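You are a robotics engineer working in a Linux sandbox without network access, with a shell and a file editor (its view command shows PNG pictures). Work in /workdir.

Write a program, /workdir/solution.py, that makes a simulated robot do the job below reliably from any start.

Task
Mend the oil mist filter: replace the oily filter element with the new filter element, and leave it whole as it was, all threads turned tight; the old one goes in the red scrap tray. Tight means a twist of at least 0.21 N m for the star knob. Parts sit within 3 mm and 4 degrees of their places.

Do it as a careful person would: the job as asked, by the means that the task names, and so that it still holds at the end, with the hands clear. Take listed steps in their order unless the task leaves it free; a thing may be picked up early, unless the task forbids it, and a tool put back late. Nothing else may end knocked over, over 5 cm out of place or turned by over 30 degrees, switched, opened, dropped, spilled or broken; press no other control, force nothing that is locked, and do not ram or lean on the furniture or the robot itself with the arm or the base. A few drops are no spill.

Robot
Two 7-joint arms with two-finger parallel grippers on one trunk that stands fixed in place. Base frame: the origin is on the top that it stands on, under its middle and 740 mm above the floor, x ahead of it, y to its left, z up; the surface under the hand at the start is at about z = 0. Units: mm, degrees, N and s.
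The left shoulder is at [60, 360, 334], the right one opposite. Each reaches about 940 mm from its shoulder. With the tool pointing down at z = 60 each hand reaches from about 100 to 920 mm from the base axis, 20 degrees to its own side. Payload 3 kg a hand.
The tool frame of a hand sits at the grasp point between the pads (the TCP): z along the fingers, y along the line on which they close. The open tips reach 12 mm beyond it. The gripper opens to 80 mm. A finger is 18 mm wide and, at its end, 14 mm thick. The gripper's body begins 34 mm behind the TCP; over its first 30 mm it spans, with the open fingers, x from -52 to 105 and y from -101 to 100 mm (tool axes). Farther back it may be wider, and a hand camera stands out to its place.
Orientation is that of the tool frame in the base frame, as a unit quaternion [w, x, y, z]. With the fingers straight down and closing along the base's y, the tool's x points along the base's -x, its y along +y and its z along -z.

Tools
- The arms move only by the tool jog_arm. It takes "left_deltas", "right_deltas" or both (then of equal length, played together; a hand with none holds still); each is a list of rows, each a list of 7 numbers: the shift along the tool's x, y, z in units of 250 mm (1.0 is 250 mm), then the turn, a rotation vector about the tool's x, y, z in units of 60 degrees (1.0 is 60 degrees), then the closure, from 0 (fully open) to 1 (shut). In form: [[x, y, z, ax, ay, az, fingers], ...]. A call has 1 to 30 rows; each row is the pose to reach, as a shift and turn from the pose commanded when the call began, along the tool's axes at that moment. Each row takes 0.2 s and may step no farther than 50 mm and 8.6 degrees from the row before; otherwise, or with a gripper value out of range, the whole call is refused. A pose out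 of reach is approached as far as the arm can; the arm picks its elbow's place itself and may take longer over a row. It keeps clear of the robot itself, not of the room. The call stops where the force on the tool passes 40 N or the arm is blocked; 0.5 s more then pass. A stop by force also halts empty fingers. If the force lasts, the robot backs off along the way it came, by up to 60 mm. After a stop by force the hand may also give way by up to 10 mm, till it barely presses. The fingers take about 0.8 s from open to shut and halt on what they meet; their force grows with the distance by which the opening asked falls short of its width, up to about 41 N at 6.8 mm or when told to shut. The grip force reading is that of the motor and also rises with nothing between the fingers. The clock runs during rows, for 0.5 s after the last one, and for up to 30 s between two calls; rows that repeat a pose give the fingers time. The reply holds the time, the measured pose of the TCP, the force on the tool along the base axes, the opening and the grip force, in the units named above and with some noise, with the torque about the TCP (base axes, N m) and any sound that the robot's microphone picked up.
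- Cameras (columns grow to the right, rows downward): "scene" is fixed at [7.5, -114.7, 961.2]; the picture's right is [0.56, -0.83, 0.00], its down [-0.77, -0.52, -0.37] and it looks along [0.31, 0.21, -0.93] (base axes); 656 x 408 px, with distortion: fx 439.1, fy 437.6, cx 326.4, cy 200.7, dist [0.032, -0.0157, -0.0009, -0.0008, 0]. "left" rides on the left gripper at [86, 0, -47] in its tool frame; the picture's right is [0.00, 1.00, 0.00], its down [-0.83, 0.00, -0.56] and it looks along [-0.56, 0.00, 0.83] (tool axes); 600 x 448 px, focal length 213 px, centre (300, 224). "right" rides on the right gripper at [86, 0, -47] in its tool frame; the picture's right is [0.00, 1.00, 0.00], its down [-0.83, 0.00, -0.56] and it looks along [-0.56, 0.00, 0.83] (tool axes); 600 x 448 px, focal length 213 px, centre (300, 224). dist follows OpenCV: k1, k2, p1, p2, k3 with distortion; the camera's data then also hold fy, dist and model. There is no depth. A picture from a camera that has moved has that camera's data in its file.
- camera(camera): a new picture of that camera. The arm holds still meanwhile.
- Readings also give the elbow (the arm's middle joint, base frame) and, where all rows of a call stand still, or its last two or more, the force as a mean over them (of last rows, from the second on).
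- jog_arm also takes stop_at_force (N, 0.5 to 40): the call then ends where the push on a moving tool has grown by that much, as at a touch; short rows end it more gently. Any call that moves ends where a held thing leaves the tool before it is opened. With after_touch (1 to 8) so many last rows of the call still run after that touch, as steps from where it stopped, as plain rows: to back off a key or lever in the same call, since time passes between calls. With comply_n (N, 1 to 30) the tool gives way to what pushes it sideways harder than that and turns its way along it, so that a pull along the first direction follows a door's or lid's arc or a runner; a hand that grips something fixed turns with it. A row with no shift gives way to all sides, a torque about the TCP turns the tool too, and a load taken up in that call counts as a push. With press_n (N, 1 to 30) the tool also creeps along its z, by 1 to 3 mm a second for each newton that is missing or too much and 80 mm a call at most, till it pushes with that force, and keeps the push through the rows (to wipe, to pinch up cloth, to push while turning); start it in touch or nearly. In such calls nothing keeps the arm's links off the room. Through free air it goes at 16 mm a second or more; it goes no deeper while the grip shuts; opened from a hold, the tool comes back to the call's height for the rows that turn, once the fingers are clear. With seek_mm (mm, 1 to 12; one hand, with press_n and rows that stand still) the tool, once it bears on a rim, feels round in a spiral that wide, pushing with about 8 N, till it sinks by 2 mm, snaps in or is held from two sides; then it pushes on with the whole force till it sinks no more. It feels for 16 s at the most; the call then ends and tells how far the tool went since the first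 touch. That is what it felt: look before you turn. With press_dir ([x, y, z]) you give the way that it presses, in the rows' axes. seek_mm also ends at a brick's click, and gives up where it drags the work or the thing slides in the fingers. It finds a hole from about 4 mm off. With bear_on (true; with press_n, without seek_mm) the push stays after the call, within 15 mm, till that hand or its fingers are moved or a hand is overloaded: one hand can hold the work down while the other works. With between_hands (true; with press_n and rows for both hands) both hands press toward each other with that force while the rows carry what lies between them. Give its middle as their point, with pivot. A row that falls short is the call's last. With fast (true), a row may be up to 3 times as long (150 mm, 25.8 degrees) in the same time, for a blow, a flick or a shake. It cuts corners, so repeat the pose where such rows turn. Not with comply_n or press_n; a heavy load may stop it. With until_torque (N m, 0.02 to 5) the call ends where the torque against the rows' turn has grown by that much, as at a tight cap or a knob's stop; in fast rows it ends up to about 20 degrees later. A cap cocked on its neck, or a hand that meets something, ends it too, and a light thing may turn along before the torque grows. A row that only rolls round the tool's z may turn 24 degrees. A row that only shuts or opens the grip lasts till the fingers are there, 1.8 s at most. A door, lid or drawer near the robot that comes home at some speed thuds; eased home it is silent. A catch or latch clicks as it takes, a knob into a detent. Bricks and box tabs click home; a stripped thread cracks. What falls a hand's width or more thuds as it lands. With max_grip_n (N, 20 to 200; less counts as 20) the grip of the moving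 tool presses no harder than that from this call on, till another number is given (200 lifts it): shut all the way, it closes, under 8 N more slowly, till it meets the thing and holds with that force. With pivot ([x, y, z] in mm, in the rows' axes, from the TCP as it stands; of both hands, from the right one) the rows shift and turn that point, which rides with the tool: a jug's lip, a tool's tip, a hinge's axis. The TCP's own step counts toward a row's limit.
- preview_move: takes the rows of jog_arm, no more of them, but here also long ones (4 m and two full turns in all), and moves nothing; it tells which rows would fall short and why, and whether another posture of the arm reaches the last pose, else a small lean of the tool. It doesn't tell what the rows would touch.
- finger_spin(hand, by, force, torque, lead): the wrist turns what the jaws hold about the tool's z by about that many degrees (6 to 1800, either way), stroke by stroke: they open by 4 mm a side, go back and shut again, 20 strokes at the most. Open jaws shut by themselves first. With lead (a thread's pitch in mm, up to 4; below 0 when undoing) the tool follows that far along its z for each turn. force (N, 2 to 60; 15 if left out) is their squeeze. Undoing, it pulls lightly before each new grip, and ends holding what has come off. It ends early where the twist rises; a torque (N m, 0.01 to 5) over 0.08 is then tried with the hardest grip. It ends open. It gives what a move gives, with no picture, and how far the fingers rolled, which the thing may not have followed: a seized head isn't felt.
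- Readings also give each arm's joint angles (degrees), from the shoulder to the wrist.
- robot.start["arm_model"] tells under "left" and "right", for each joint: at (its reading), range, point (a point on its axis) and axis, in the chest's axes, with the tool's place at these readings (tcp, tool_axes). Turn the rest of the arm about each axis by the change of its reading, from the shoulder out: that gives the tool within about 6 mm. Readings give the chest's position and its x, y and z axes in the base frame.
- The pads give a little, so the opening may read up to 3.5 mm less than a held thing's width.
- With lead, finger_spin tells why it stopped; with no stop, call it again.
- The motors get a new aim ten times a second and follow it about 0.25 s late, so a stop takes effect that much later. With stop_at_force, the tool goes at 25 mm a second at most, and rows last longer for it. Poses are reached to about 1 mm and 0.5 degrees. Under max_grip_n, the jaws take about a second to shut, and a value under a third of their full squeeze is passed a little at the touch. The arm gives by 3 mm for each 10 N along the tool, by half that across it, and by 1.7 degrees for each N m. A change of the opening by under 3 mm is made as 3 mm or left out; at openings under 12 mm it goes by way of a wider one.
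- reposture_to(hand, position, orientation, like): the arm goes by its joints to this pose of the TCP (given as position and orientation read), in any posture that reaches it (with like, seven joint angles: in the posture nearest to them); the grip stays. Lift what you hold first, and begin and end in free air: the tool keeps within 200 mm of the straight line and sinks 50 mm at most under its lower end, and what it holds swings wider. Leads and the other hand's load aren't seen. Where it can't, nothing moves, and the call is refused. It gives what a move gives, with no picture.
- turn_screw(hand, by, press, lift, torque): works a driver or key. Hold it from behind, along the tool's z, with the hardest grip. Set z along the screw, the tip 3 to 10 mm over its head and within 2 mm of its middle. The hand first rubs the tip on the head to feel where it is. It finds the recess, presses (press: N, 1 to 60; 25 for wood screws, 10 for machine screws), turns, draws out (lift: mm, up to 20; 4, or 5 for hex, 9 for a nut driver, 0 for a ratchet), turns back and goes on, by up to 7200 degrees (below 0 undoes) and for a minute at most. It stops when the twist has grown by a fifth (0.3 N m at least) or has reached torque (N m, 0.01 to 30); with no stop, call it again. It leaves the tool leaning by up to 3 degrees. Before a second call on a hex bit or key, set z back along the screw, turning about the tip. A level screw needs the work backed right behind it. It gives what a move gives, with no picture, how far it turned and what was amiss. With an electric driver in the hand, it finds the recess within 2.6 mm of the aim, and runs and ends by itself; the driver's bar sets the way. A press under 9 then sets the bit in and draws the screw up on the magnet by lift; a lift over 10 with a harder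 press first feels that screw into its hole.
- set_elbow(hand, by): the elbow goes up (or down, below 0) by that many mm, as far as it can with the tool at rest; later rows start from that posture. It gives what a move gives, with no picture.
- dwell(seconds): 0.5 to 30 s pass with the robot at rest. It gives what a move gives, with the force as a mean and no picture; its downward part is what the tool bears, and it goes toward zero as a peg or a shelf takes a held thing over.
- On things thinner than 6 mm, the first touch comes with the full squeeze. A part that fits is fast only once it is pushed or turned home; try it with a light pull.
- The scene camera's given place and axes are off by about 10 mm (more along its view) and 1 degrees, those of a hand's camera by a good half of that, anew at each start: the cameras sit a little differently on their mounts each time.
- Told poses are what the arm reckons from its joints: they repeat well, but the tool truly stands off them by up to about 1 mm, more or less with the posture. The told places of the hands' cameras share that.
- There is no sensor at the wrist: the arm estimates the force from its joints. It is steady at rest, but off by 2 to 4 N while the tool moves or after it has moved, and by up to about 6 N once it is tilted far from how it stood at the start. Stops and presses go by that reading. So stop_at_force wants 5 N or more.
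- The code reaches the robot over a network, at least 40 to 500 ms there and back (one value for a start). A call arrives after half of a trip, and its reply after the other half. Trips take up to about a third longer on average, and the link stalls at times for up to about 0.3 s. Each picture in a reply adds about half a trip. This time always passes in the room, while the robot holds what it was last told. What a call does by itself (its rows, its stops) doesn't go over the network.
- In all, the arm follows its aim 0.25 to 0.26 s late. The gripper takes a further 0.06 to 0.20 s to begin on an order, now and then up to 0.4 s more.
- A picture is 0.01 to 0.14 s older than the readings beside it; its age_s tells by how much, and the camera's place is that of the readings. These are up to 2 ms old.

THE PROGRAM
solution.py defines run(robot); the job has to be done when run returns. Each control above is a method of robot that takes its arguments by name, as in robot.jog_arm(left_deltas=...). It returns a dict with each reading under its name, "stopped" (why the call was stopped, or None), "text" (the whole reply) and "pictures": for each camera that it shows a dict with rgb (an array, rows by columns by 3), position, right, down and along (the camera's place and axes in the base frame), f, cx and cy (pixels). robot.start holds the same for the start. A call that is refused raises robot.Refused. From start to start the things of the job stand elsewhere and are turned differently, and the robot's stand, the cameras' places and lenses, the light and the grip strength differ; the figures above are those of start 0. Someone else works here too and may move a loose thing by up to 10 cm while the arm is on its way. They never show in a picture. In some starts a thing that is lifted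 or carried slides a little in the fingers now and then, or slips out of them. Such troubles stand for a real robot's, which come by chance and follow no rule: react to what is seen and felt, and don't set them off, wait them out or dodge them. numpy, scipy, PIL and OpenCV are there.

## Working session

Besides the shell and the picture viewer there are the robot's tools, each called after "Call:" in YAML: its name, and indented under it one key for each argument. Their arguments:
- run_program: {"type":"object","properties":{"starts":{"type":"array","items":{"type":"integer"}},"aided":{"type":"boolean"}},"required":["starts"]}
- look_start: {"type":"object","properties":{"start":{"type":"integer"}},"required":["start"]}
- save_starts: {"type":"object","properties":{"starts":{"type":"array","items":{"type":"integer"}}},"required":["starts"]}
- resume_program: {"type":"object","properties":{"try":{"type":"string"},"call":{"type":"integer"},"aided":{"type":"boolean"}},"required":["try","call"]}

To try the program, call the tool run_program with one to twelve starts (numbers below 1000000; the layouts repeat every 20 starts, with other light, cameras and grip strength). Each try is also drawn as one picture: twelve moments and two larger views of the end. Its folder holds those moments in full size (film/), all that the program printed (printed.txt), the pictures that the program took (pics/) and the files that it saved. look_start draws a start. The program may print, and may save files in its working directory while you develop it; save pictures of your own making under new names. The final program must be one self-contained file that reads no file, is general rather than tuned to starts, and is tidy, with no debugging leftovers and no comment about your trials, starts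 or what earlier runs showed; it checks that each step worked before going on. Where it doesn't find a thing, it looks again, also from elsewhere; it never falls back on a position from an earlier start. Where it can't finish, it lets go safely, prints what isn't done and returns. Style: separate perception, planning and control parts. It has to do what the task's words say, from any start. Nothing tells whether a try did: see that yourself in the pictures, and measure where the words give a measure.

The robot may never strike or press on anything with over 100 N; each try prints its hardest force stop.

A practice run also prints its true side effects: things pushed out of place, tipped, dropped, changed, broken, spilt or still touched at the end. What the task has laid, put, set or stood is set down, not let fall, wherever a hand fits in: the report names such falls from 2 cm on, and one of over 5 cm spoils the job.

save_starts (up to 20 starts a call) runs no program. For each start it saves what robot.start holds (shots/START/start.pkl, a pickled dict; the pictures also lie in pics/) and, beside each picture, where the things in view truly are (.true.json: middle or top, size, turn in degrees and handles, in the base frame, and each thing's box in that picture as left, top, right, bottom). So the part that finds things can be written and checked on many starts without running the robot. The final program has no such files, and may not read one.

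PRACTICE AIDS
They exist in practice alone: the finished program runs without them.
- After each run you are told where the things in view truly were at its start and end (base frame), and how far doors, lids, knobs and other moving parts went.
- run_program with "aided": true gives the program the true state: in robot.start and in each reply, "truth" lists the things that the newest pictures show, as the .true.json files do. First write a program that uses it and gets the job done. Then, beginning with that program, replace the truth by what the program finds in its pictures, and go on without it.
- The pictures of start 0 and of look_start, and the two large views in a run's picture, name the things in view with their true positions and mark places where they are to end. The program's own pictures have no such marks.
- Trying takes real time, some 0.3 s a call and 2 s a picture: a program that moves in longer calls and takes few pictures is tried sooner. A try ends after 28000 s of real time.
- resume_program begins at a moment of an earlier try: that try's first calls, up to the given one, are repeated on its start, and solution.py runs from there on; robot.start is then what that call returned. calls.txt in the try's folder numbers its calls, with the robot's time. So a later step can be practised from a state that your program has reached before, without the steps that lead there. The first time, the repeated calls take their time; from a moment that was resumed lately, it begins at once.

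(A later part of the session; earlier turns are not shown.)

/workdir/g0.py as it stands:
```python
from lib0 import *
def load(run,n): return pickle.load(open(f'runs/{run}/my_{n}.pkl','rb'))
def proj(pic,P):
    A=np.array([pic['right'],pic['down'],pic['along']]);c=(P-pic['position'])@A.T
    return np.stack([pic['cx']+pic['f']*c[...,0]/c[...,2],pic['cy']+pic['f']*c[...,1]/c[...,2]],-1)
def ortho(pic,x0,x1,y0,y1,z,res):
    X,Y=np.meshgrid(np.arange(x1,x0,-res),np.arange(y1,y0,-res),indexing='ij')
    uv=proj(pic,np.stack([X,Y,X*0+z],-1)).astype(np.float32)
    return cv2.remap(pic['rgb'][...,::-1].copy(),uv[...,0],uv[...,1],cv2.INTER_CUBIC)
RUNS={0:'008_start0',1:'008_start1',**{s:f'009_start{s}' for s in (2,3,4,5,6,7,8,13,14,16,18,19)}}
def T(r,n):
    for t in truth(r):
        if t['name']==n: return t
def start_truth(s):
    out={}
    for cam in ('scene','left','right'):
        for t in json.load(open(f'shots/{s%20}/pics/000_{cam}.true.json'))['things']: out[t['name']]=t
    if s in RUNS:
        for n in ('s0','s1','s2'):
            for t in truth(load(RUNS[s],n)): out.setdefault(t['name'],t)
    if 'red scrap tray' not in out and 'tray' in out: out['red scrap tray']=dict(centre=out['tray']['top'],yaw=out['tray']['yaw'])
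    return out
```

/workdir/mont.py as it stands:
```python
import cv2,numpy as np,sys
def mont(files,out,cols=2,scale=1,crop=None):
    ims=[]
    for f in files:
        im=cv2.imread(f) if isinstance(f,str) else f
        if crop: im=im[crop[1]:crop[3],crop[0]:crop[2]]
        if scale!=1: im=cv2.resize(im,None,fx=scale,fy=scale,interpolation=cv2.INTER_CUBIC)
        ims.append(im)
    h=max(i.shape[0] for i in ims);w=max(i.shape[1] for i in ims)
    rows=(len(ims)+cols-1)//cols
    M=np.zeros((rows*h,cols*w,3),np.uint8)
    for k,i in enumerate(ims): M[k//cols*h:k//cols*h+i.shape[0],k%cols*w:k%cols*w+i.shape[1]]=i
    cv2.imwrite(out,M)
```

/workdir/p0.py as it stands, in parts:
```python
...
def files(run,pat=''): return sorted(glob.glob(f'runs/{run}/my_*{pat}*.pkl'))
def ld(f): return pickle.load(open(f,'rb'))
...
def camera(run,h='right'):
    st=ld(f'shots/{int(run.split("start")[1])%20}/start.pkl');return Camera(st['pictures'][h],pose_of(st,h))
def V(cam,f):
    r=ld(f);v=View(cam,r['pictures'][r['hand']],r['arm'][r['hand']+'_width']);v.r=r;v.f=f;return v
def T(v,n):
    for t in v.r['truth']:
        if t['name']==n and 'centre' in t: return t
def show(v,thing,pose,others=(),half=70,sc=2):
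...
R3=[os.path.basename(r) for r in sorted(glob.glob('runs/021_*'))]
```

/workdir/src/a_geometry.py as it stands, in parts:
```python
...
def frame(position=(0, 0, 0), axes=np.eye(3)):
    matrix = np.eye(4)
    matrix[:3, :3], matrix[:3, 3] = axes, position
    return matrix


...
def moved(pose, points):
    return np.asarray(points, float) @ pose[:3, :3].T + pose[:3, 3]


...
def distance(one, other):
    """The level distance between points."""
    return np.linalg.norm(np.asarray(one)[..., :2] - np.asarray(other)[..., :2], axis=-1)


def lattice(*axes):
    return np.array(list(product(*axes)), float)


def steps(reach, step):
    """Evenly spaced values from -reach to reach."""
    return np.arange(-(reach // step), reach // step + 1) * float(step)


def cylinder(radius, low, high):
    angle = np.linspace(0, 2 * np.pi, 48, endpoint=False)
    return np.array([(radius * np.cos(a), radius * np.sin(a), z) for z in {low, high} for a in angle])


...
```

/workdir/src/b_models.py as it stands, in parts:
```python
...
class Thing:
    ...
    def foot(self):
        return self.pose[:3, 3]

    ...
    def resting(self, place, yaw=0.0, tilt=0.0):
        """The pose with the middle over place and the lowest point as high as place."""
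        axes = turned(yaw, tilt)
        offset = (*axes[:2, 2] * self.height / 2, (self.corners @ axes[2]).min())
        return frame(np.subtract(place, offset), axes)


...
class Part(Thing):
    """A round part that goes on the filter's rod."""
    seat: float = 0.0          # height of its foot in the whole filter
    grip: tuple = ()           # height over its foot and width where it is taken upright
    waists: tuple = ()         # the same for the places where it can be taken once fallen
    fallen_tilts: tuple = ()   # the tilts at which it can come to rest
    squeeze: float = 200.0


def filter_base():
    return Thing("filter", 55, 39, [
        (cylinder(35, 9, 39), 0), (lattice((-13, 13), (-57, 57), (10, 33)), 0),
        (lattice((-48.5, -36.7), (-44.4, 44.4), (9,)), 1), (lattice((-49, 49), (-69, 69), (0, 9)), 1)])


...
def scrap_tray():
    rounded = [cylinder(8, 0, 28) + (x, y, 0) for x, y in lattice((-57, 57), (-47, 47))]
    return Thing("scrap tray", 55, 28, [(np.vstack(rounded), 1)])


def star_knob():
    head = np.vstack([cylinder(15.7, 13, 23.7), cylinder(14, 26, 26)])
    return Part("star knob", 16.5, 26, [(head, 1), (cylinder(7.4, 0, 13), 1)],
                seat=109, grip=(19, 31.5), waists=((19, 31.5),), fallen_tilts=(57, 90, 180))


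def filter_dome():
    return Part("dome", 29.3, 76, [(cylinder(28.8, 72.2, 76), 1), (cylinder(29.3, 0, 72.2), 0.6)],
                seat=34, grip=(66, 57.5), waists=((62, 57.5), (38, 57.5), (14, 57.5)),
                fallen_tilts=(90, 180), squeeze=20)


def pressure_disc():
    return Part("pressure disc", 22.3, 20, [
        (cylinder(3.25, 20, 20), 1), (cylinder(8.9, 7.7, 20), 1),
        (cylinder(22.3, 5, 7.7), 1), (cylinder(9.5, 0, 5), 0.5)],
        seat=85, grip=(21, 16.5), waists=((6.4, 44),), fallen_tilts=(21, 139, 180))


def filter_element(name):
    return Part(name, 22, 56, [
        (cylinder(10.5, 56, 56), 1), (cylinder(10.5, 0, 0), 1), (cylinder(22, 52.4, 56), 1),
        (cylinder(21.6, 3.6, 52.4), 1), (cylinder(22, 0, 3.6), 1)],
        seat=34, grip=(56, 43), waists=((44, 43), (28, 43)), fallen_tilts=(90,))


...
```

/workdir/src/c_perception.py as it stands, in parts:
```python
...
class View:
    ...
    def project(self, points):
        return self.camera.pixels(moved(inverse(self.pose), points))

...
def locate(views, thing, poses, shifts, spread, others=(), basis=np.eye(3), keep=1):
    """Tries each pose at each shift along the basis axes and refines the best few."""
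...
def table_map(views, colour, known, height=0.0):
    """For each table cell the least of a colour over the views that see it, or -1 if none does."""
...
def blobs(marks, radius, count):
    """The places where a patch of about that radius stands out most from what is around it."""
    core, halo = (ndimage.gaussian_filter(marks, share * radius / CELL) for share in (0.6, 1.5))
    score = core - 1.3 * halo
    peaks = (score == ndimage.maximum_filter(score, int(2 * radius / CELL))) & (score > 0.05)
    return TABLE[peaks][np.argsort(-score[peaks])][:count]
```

View /workdir/v/a.png

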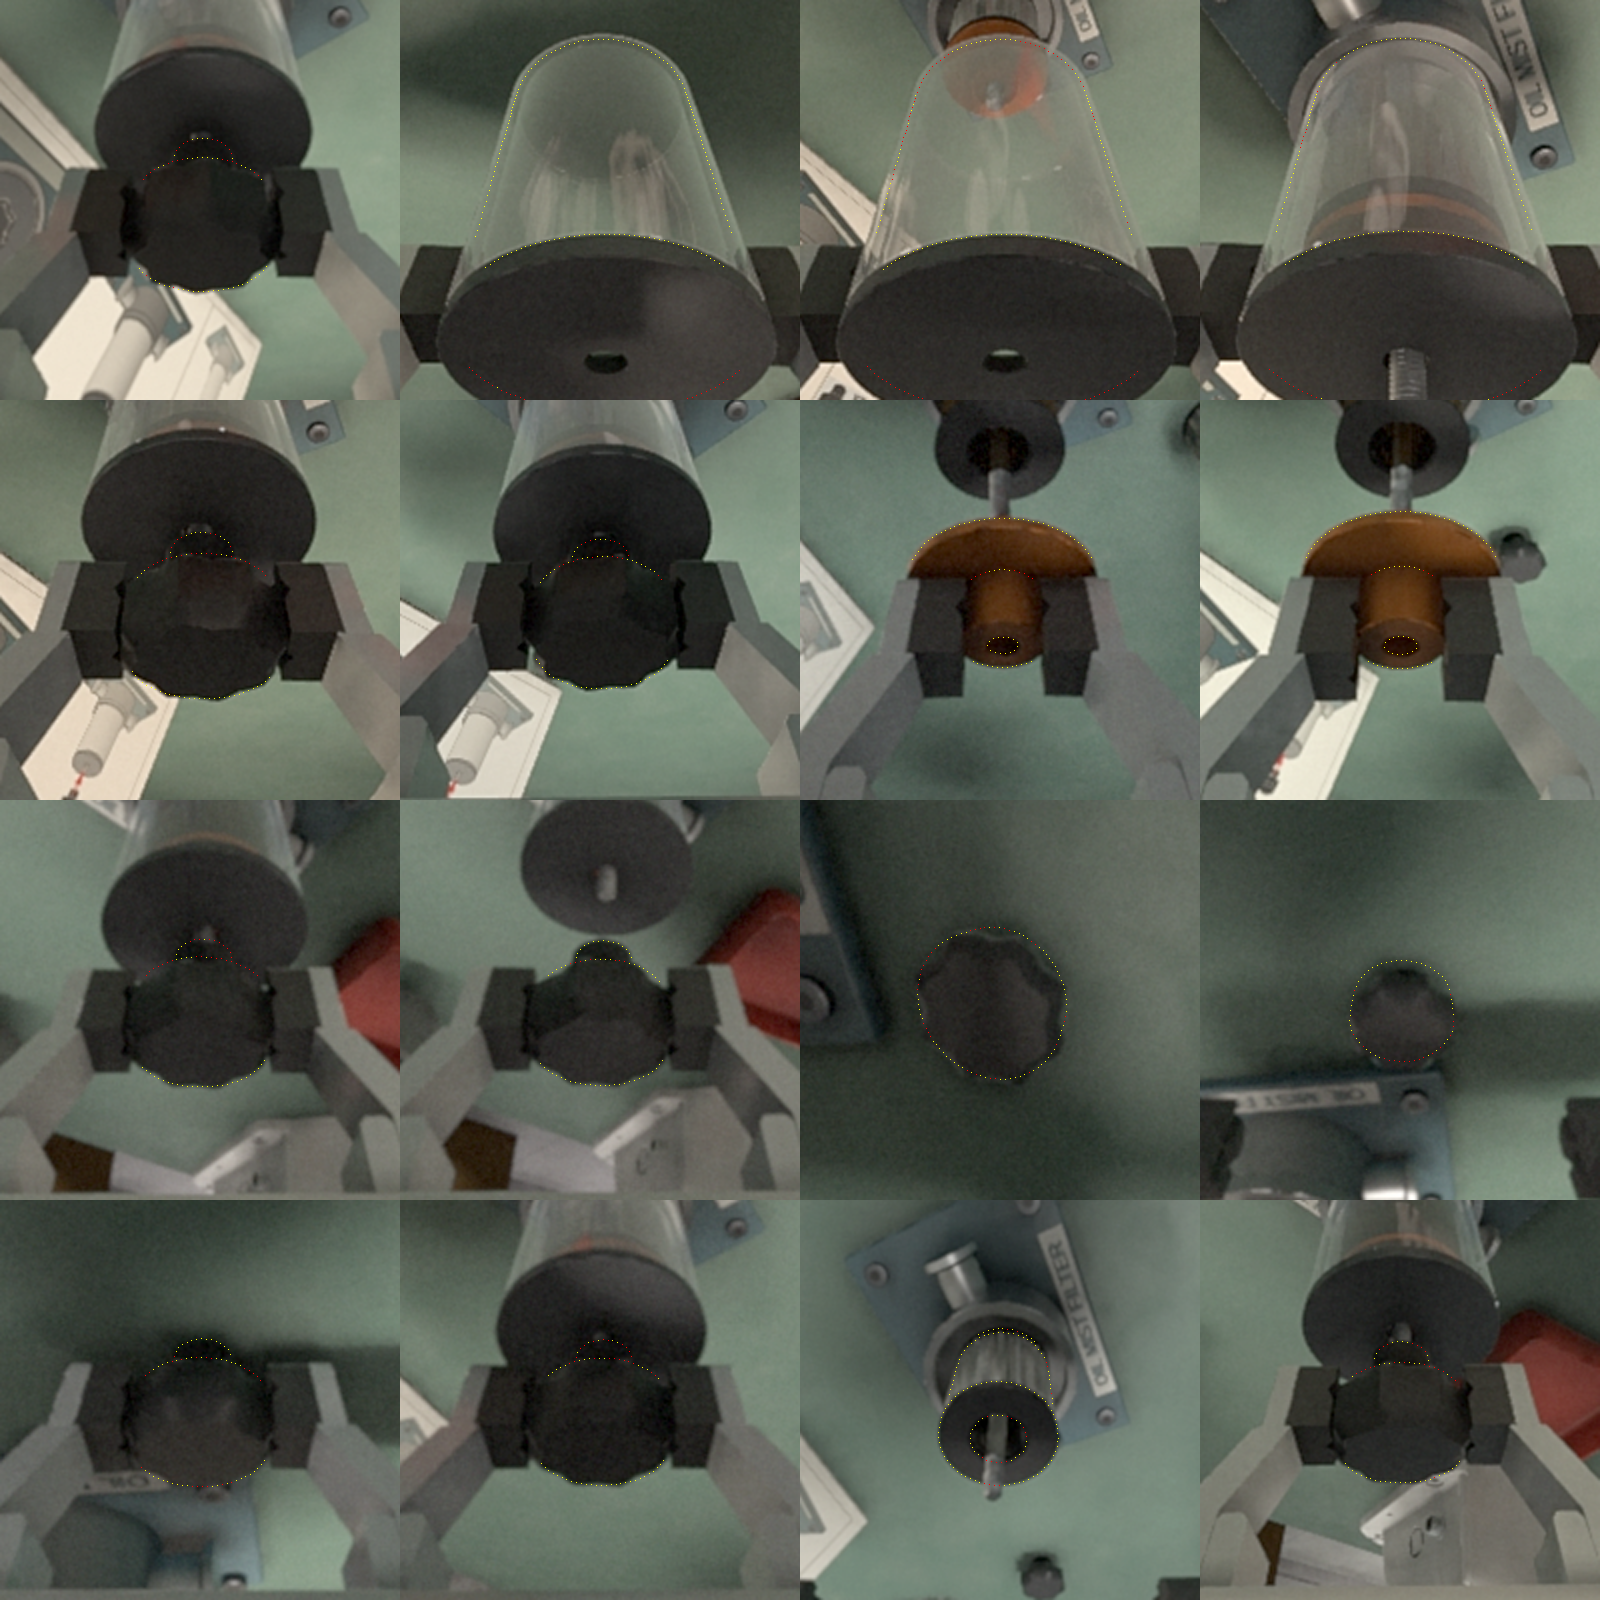

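```bash
cd /workdir && python - <<'E'
s=open('src/b_models.py').read()
s=s.replace('''    return Part("dome", 29.3, 76, [(cylinder(28.8, 72.2, 76), 1), (cylinder(29.3, 0, 72.2), 0.6)],
                seat=34, grip=(66, 57.5), waists=((62, 57.5), (38, 57.5), (14, 57.5)),
                fallen_tilts=(90, 180), squeeze=20)
''','''    return Part("dome", 29.3, 76, [
        (cylinder(3.5, 76, 76), 1), (cylinder(28.8, 72.2, 76), 1), (cylinder(29.3, 0, 72.2), 0.6)],
        seat=34, grip=(66, 57.5), waists=((62, 57.5), (38, 57.5), (14, 57.5)), fallen_tilts=(90, 180), squeeze=20)
''')
s=s.replace('''    squeeze: float = 200.0
''','''    squeeze: float = 200.0

    def rests(self, place):
        """The poses in which it can stand or lie at a place."""
        return [self.resting(place, yaw, tilt) for tilt in (0, *self.fallen_tilts)
                for yaw in range(0, 360 if tilt % 180 else 1, 15)]
''')
open('src/b_models.py','w').write(s)
E
cat > p3.py <<'E'
from p0 import *
C3=ld('cal3.pkl');I=[]
NM=dict(knob='star knob',dome='filter dome',disc='pressure disc',old='oily filter element',new='new filter element')
for run in R3[int(sys.argv[1])::2]:
    cam=camera(run);cam.mount=C3[run][0];F=filter_base();F.pose=C3[run][1];tray=scrap_tray();tray.pose=C3[run][2]
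    P=dict(knob=star_knob(),dome=filter_dome(),disc=pressure_disc(),old=filter_element('old'),new=filter_element('new'))
    for k,p in P.items(): p.pose=frame((*F.foot[:2],p.seat))
    P['new'].pose=C3[run][3]
    m=table_map([V(cam,f) for f in files(run,'_s[012]')],'foreign',[tray,F,*P.values()])>0.5
    m=ndimage.binary_dilation(ndimage.binary_fill_holes(ndimage.binary_closing(m,iterations=2)),iterations=2)
    for k,part in P.items():
        far=[V(cam,f) for f in files(run,k+'_far')];close=[V(cam,f) for f in files(run,k+'_close')]
        if not far: continue
        t0=time.time();others=[F,tray]+[p for p in P.values() if p is not part]
        st=table_map(far,'foreign',others,12).clip(0)*~m
        ps=blobs(st,part.radius,3);SP=(3,3,1.5,4,4,10)
        res=[('t',locate(far,part,part.rests((*p,0)),lattice(steps(30,3),steps(30,3),[0]),SP,others,keep=3)) for p in ps]
        top=max([p.foot[2]+p.height for p in others if distance(p.foot,F.foot)<4])
        res.append(('top',locate(far,part,part.rests((*F.foot[:2],top)),lattice(steps(27,2.5),steps(27,2.5),[0]),SP,others,keep=3)))
        res.append(('rod',locate(far,part,[frame((*F.foot[:2],part.seat))],lattice(steps(4,2),steps(4,2),np.arange(0,22,2)),SP,others)))
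        res.append(('pl',max([locate(far,part,part.rests((*F.foot[:2]+d,9)),lattice(steps(30,3),steps(24,3),[0]),SP,others,keep=3) for d in lattice((-25,25),(-50,50))],key=lambda f:f.evidence)))
        res.append(('tray',locate(far,part,part.rests((*tray.foot[:2],4)),lattice(steps(48,3),steps(48,3),[0]),SP,others,keep=3)))
        w,f=max(res,key=lambda r:r[1].evidence);part.pose=f.pose
        t=[T(v,NM[k]) for v in far+close if T(v,NM[k])][-1]
        print(run[4:],k,'true',np.array(t['centre'])-F.foot,t['tilt'],w,part.middle-t['centre'],round(part.tilt),'|',' '.join(f'{n}:{r.support:.2f}/{r.evidence:.0f}' for n,r in res),round(time.time()-t0),end=' ')
        if close:
            mid=part.middle;low=moved(part.pose,part.corners)[:,2].min()
            f=locate(far+close,part,part.rests((*mid[:2],low)),lattice(steps(9,1.5),steps(9,1.5),steps(2,2)),SP,others,keep=4);part.pose=f.pose
            print('=>',part.middle-t['centre'],round(part.tilt),round(f.support,2))
        else: print()
        I.append(np.vstack([show(v,part,part.pose,others,half=50,sc=2) for v in (far+close)[-2:]]))
mont(I,f'v/a{sys.argv[1]}.png',8)
E
(python p3.py 0 > /tmp/o0 2>&1 & python p3.py 1 > /tmp/o1 2>&1; wait); cat /tmp/o0 /tmp/o1; python -c "
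from mont import *
mont(['v/a0.png','v/a1.png'],'v/a.png',1,0.8)"
```

```text
start20 knob true [ 83.2 -22.2  13. ] 180 t [-0.3  0.9  1. ] 180 | t:0.62/61 t:0.17/-1 t:0.16/1 top:0.23/-9 rod:0.24/-8 pl:0.33/6 tray:0.00/0 3 => [-0.1  0.8  0.7] 179 0.61
start20 dome true [156.2  54.8  43. ] 119 tray [-123.1 -201.5   -9.4] 92 | t:0.49/41 t:0.27/1 t:0.36/7 top:0.16/-35 rod:0.24/-15 pl:0.26/-3 tray:0.46/55 3 => [-124.3 -200.9   -8.3] 89 0.4
start20 disc true [-78.8  66.8  10. ] 0 t [-0.1  0.1  0.9] 1 | t:0.87/155 t:0.38/16 t:0.09/-3 top:0.58/97 rod:0.59/100 pl:0.22/-3 tray:0.54/14 4 => [-0.1  0.2  0.5] 1 0.89
start20 old true [-68.8 123.8  22. ] 90 t [-0.2  0.1  0.2] 90 | t:0.24/-14 t:0.83/217 t:0.28/-4 top:0.31/8 rod:0.23/-25 pl:0.20/-26 tray:0.67/55 3 => [0.  0.3 0. ] 90 0.83
start20 new true [ 51.2 192.8  22. ] 90 t [ 0.1 -0.3  0. ] 90 | t:0.25/-10 t:0.82/148 t:0.30/3 top:0.31/9 rod:0.22/-29 pl:0.19/-29 tray:0.63/56 4 => [ 0.1 -0.2 -0. ] 90 0.83
start23 knob true [  1.8 -11.2 123. ] 0 top [ 0.7  0.4 -1.3] 1 | t:0.00/0 t:0.13/-1 t:0.12/-5 top:0.55/47 rod:0.33/8 pl:0.24/-1 tray:0.00/0 3 => [ 0.8  0.  -0.9] 6 0.55
start23 dome true [111.8 -92.2  29. ] 90 t [ 1.1  0.2 -0.3] 91 | t:0.71/137 t:0.22/-1 t:0.12/-1 top:0.13/-42 rod:0.25/-10 pl:0.38/25 tray:0.57/59 3 => [0.7 0.  0.2] 90 0.73
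start23 disc true [ 58.8 104.8  10. ] 0 t [0.7 0.3 0.7] 2 | t:0.81/141 t:0.00/0 t:0.10/-2 top:0.59/47 rod:0.63/53 pl:0.30/3 tray:0.10/1 5 => [0.7 0.3 0.6] 1 0.79
start23 old true [365.8 778.8  22. ] 90 tray [-341. -964.    5.] 91 | t:0.00/0 t:0.21/-1 t:0.29/2 top:0.27/-6 rod:0.18/-26 pl:0.23/-18 tray:0.31/5 5 => [-341.2 -962.     8.6] 87 0.33
start23 new true [-223.2  211.8   28. ] 180 t [-0.   0.7 -1.3] 2 | t:0.78/139 t:0.00/0 t:0.22/-1 top:0.28/-2 rod:0.21/-19 pl:0.22/-20 tray:0.41/26 4 => [-0.6  0.8 -1.4] 1 0.77
start27 knob true [  0.8  -0.3 128. ] 0 rod [-0.2 -0.1 -0.5] 1 | t:0.34/4 t:0.24/1 t:0.19/-0 top:0.58/54 rod:0.59/56 pl:0.31/4 tray:0.32/6 3 => [-0.3 -0.2  0.2] 5 0.56
start31 knob true [ 12.   -5.6 123. ] 0 top [-0.4  0.5 -1.8] 1 | t:0.34/4 t:0.17/0 t:0.21/0 top:0.61/55 rod:0.28/-1 pl:0.27/1 tray:0.00/0 3 => [-0.8  0.3 -0.5] 3 0.59
start31 dome true [ 401.   972.4 -711. ] 90 tray [ -352.2 -1148.    744.3] 89 | t:0.35/6 t:0.27/1 t:0.21/-3 top:0.08/-53 rod:0.26/-7 pl:0.30/4 tray:0.49/59 3 => [ -353.8 -1147.2   744.6] 85 0.49
start31 disc true [ 186.  -166.6   13. ] 139 t [ 1.8 -0.4 -0.7] 139 | t:0.84/93 t:0.18/-2 t:0.04/-0 top:0.58/47 rod:0.61/53 pl:0.27/-1 tray:0.00/0 5 => [-3.3  1.1  5.7] 35 0.75
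start31 old true [-136.   277.4   21. ] 90 t [-2.2  0.9 -0.5] 89 | t:0.78/124 t:0.22/-3 t:0.21/-0 top:0.28/-4 rod:0.21/-20 pl:0.28/-3 tray:0.67/50 4 
start22 knob true [ -6.1 -10.3 123. ] 0 top [2.6 3.3 1.8] 51 | t:0.26/2 t:0.17/-4 t:0.15/1 top:0.39/21 rod:0.34/10 pl:0.36/7 tray:0.34/8 4 => [ 0.4  0.5 -0.7] 2 0.41
start22 dome true [-106.1 -375.3   29. ] 90 t [ 1.   0.8 -0. ] 91 | t:0.27/1 t:0.72/45 t:0.32/4 top:0.08/-53 rod:0.32/7 pl:0.28/-2 tray:0.44/40 4 => [0.3 0.5 0.5] 90 0.77
start22 disc true [-79.1 -37.3  10. ] 180 t [1.  0.6 6.2] 5 | t:0.76/126 t:0.21/-1 t:0.07/-5 top:0.56/43 rod:0.60/51 pl:0.27/-1 tray:0.31/5 4 => [1.5 0.4 8.1] 8 0.77
start22 old true [-97.1 104.7  22. ] 90 t [-0.4  0.5  0.2] 90 | t:0.85/219 t:0.29/1 t:0.26/-0 top:0.32/10 rod:0.24/-11 pl:0.32/8 tray:0.26/-13 3 => [-0.4  0.6 -0.1] 90 0.85
start22 new true [ -98.1 -101.3   22. ] 90 t [-0.   0.1  0.1] 91 | t:0.33/13 t:0.81/203 t:0.30/3 top:0.32/10 rod:0.26/-8 pl:0.27/-8 tray:0.32/7 3 => [-0.1  0.3  0.4] 91 0.82
start24 knob true [-11.9  -1.1 123. ] 0 top [-0.   0.7 -0.5] 2 | t:0.31/3 t:0.31/3 t:0.24/1 top:0.56/49 rod:0.37/15 pl:0.31/4 tray:0.00/0 3 => [ 0.2  0.4 -0.9] 2 0.59
start24 dome true [117.1  -0.1  38. ] 0 t [ 0.3  0.4 -0. ] 0 | t:0.44/13 t:0.85/214 t:0.28/2 top:0.09/-52 rod:0.24/-12 pl:0.26/-5 tray:0.44/46 3 => [ 0.6  0.3 -0.1] 0 0.87
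start24 disc true [-69.9  85.9  10. ] 180 t [0.5 0.  6.4] 10 | t:0.81/137 t:0.49/13 t:0.31/3 top:0.55/43 rod:0.60/51 pl:0.30/4 tray:0.00/0 5 => [ 0.6 -0.3  7.2] 9 0.78
start24 old true [111.1 -97.1  28. ] 0 t [-0.1  0.4  0.2] 2 | t:0.87/192 t:0.38/9 t:0.14/-1 top:0.30/3 rod:0.23/-16 pl:0.32/9 tray:0.35/22 4 => [ 0.2  0.  -0.2] 1 0.87
start24 new true [-137.9 -233.1   22. ] 90 t [-0.3  0.5  0.9] 91 | t:0.80/155 t:0.38/9 t:0.29/3 top:0.30/3 rod:0.24/-14 pl:0.31/5 tray:0.36/26 4 => [-0.7  0.1  0. ] 90 0.77
start29 knob true [ -3.4 -13.2 123. ] 0 top [-0.1  0.1 -1. ] 3 | t:0.15/-0 t:0.25/2 t:0.43/7 top:0.56/49 rod:0.22/-12 pl:0.31/5 tray:0.35/11 4 => [-0.5 -0.  -1.1] 2 0.55
start29 dome true [-74.4  74.8  42. ] 9 t [-1.4  0.6 -2.8] 8 | t:0.75/170 t:0.26/-0 t:0.29/3 top:0.19/-39 rod:0.25/-9 pl:0.29/0 tray:0.49/61 4 => [-0.3  0.4 -1.3] 9 0.8
start29 disc true [135.6 -83.2  10. ] 0 t [ 1.1 -0.3 -0.8] 1 | t:0.81/111 t:0.12/-1 t:0.44/8 top:0.59/47 rod:0.60/49 pl:0.30/3 tray:0.39/19 5 => [ 0.2 -0.1  0.1] 2 0.8
start29 old true [ 50.6 156.8  22. ] 90 t [-0.7  1.2 -0.8] 90 | t:0.79/171 t:0.31/3 t:0.26/1 top:0.29/-0 rod:0.19/-24 pl:0.22/-19 tray:0.36/24 5 => [-0.6  0.9 -1.1] 90 0.81
start29 new true [ 14.6 124.8  22. ] 90 t [-0.5  1.3 -0.4] 90 | t:0.82/205 t:0.32/4 t:0.30/3 top:0.28/-3 rod:0.21/-19 pl:0.23/-19 tray:0.36/26 4 => [-0.3  0.9 -0.5] 90 0.82
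start35 knob true [100.9 -98.6  14. ] 57 t [-0.5  0.8 -0.6] 58 | t:0.22/-1 t:0.66/58 t:0.45/7 top:0.23/-10 rod:0.23/-10 pl:0.30/3 tray:0.30/3 3 => [-0.7  0.5 -1.1] 57 0.63
start35 dome true [-75.1 101.4  29. ] 90 t [-1.9  0.1  0.2] 90 | t:0.70/117 t:0.38/9 t:0.26/-1 top:0.14/-39 rod:0.27/-6 pl:0.27/-5 tray:0.44/38 4 => [-1.6  0.2  0.4] 90 0.78
start35 disc true [ 62.9 -33.6  10. ] 180 t [-1.2  1.3  5. ] 6 | t:0.79/132 t:0.36/7 t:0.41/8 top:0.57/90 rod:0.58/95 pl:0.73/118 tray:0.42/5 5 => [-1.1  1.   0.9] 179 0.86
start35 old true [-96.1 -73.6  22. ] 90 t [-0.6 -0.3 -0.2] 90 | t:0.83/220 t:0.27/1 t:0.32/5 top:0.30/2 rod:0.18/-42 pl:0.35/19 tray:0.36/22 4 => [-0.4 -0.1  0.1] 90 0.81
start35 new true [-197.1  -88.6   28. ] 180 t [104.5  61.   -5.8] 89 | t:0.83/205 t:0.78/102 t:0.32/6 top:0.27/-9 rod:0.15/-52 pl:0.32/11 tray:0.38/26 4 => [104.7  61.2  -5.8] 90 0.81
```

View /workdir/v/a.png

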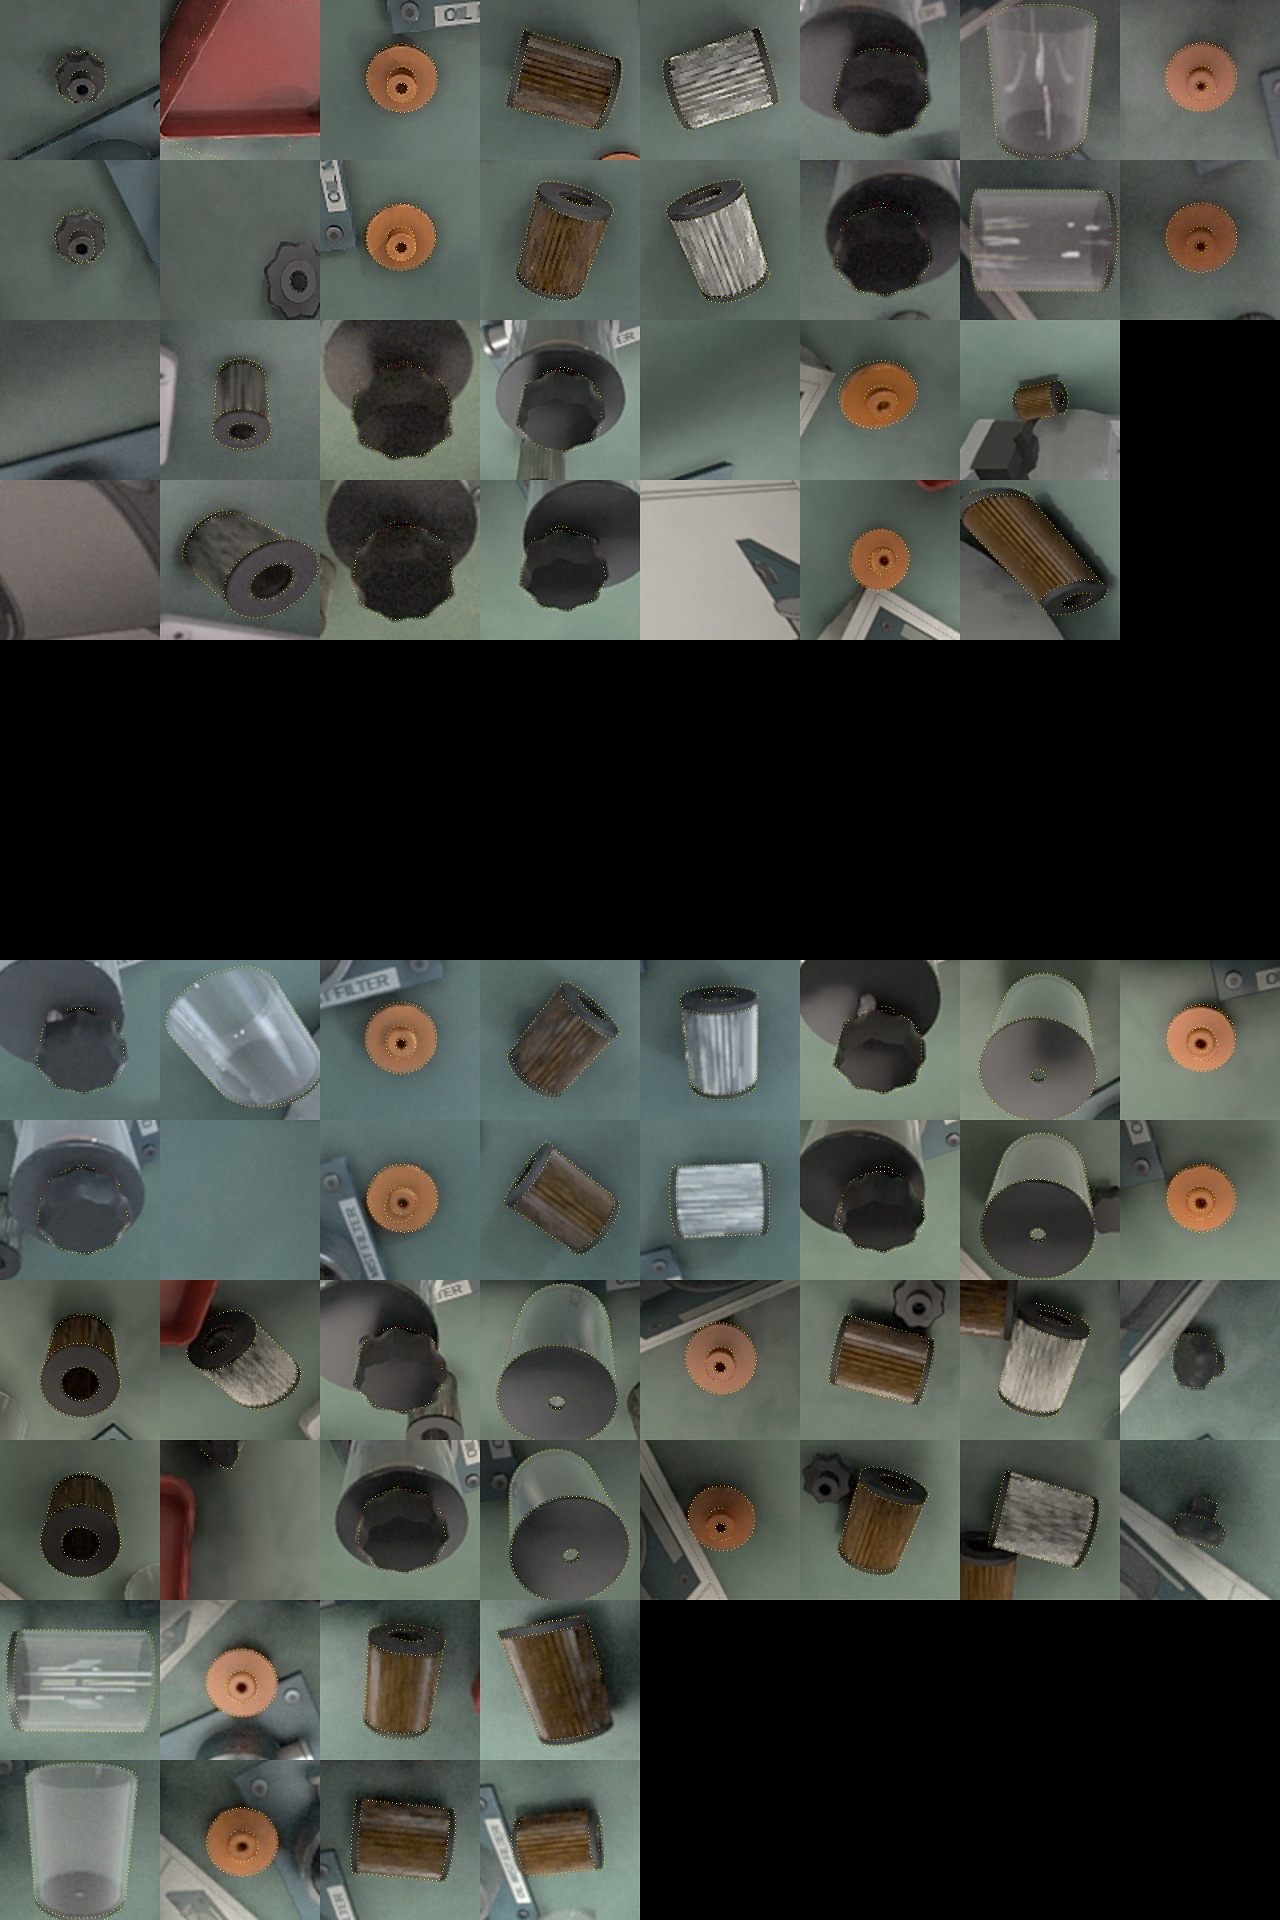

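```bash
cd /workdir && cat > p4.py <<'E'
from p0 import *
C3=ld('cal3.pkl');I=[]
for run,k,name in (('021_start22','disc','pressure disc'),('021_start35','disc','pressure disc'),('021_start31','disc','pressure disc'),('021_start23','dome','filter dome'),('021_start35','dome','filter dome'),('021_start22','dome','filter dome')):
    cam=camera(run);cam.mount=C3[run][0]
    for f in files(run,k+'_far')+files(run,k+'_close'):
        v=V(cam,f);t=T(v,name)
        if not t: I.append(np.zeros((240,240,3),np.uint8));continue
        h=30 if k=='disc' else 60
        c=np.clip(v.project(np.array(t['centre'])).astype(int),h,[600-h,448-h])-h
        im=(255*(v.r['pictures']['right']['rgb'][...,::-1]/255.)**0.8).astype(np.uint8)
        I.append(cv2.resize(im[c[1]:c[1]+2*h,c[0]:c[0]+2*h],(240,240),interpolation=cv2.INTER_CUBIC))
    print(t)
mont(I,'v/a.png',6)
E
python p4.py
```

```text
{'name': 'pressure disc', 'centre': [231.0, 13.0, 10.0], 'size': [44.0, 42.0, 20.0], 'yaw': 91.0, 'tilt': 180, 'foot_top_z': [0.0, 20.0]}
{'name': 'pressure disc', 'centre': [372.0, 67.0, 10.0], 'size': [44.0, 42.0, 20.0], 'yaw': -111.0, 'tilt': 180, 'foot_top_z': [0.0, 20.0]}
{'name': 'pressure disc', 'centre': [495.0, -116.0, 13.0], 'size': [44.0, 42.0, 20.0], 'yaw': -83.0, 'tilt': 139, 'foot_top_z': [-13.0, 39.0]}
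{'name': 'filter dome', 'centre': [372.0, -92.0, 29.0], 'size': [58.0, 58.0, 76.0], 'yaw': 49.0, 'tilt': 90, 'foot_top_z': [-7.0, 65.0]}
{'name': 'filter dome', 'centre': [234.0, 202.0, 29.0], 'size': [58.0, 58.0, 76.0], 'yaw': -8.0, 'tilt': 90, 'foot_top_z': [-8.0, 66.0]}
{'name': 'filter dome', 'centre': [204.0, -325.0, 29.0], 'size': [58.0, 58.0, 76.0], 'yaw': 71.0, 'tilt': 90, 'foot_top_z': [-2.0, 60.0]}
```

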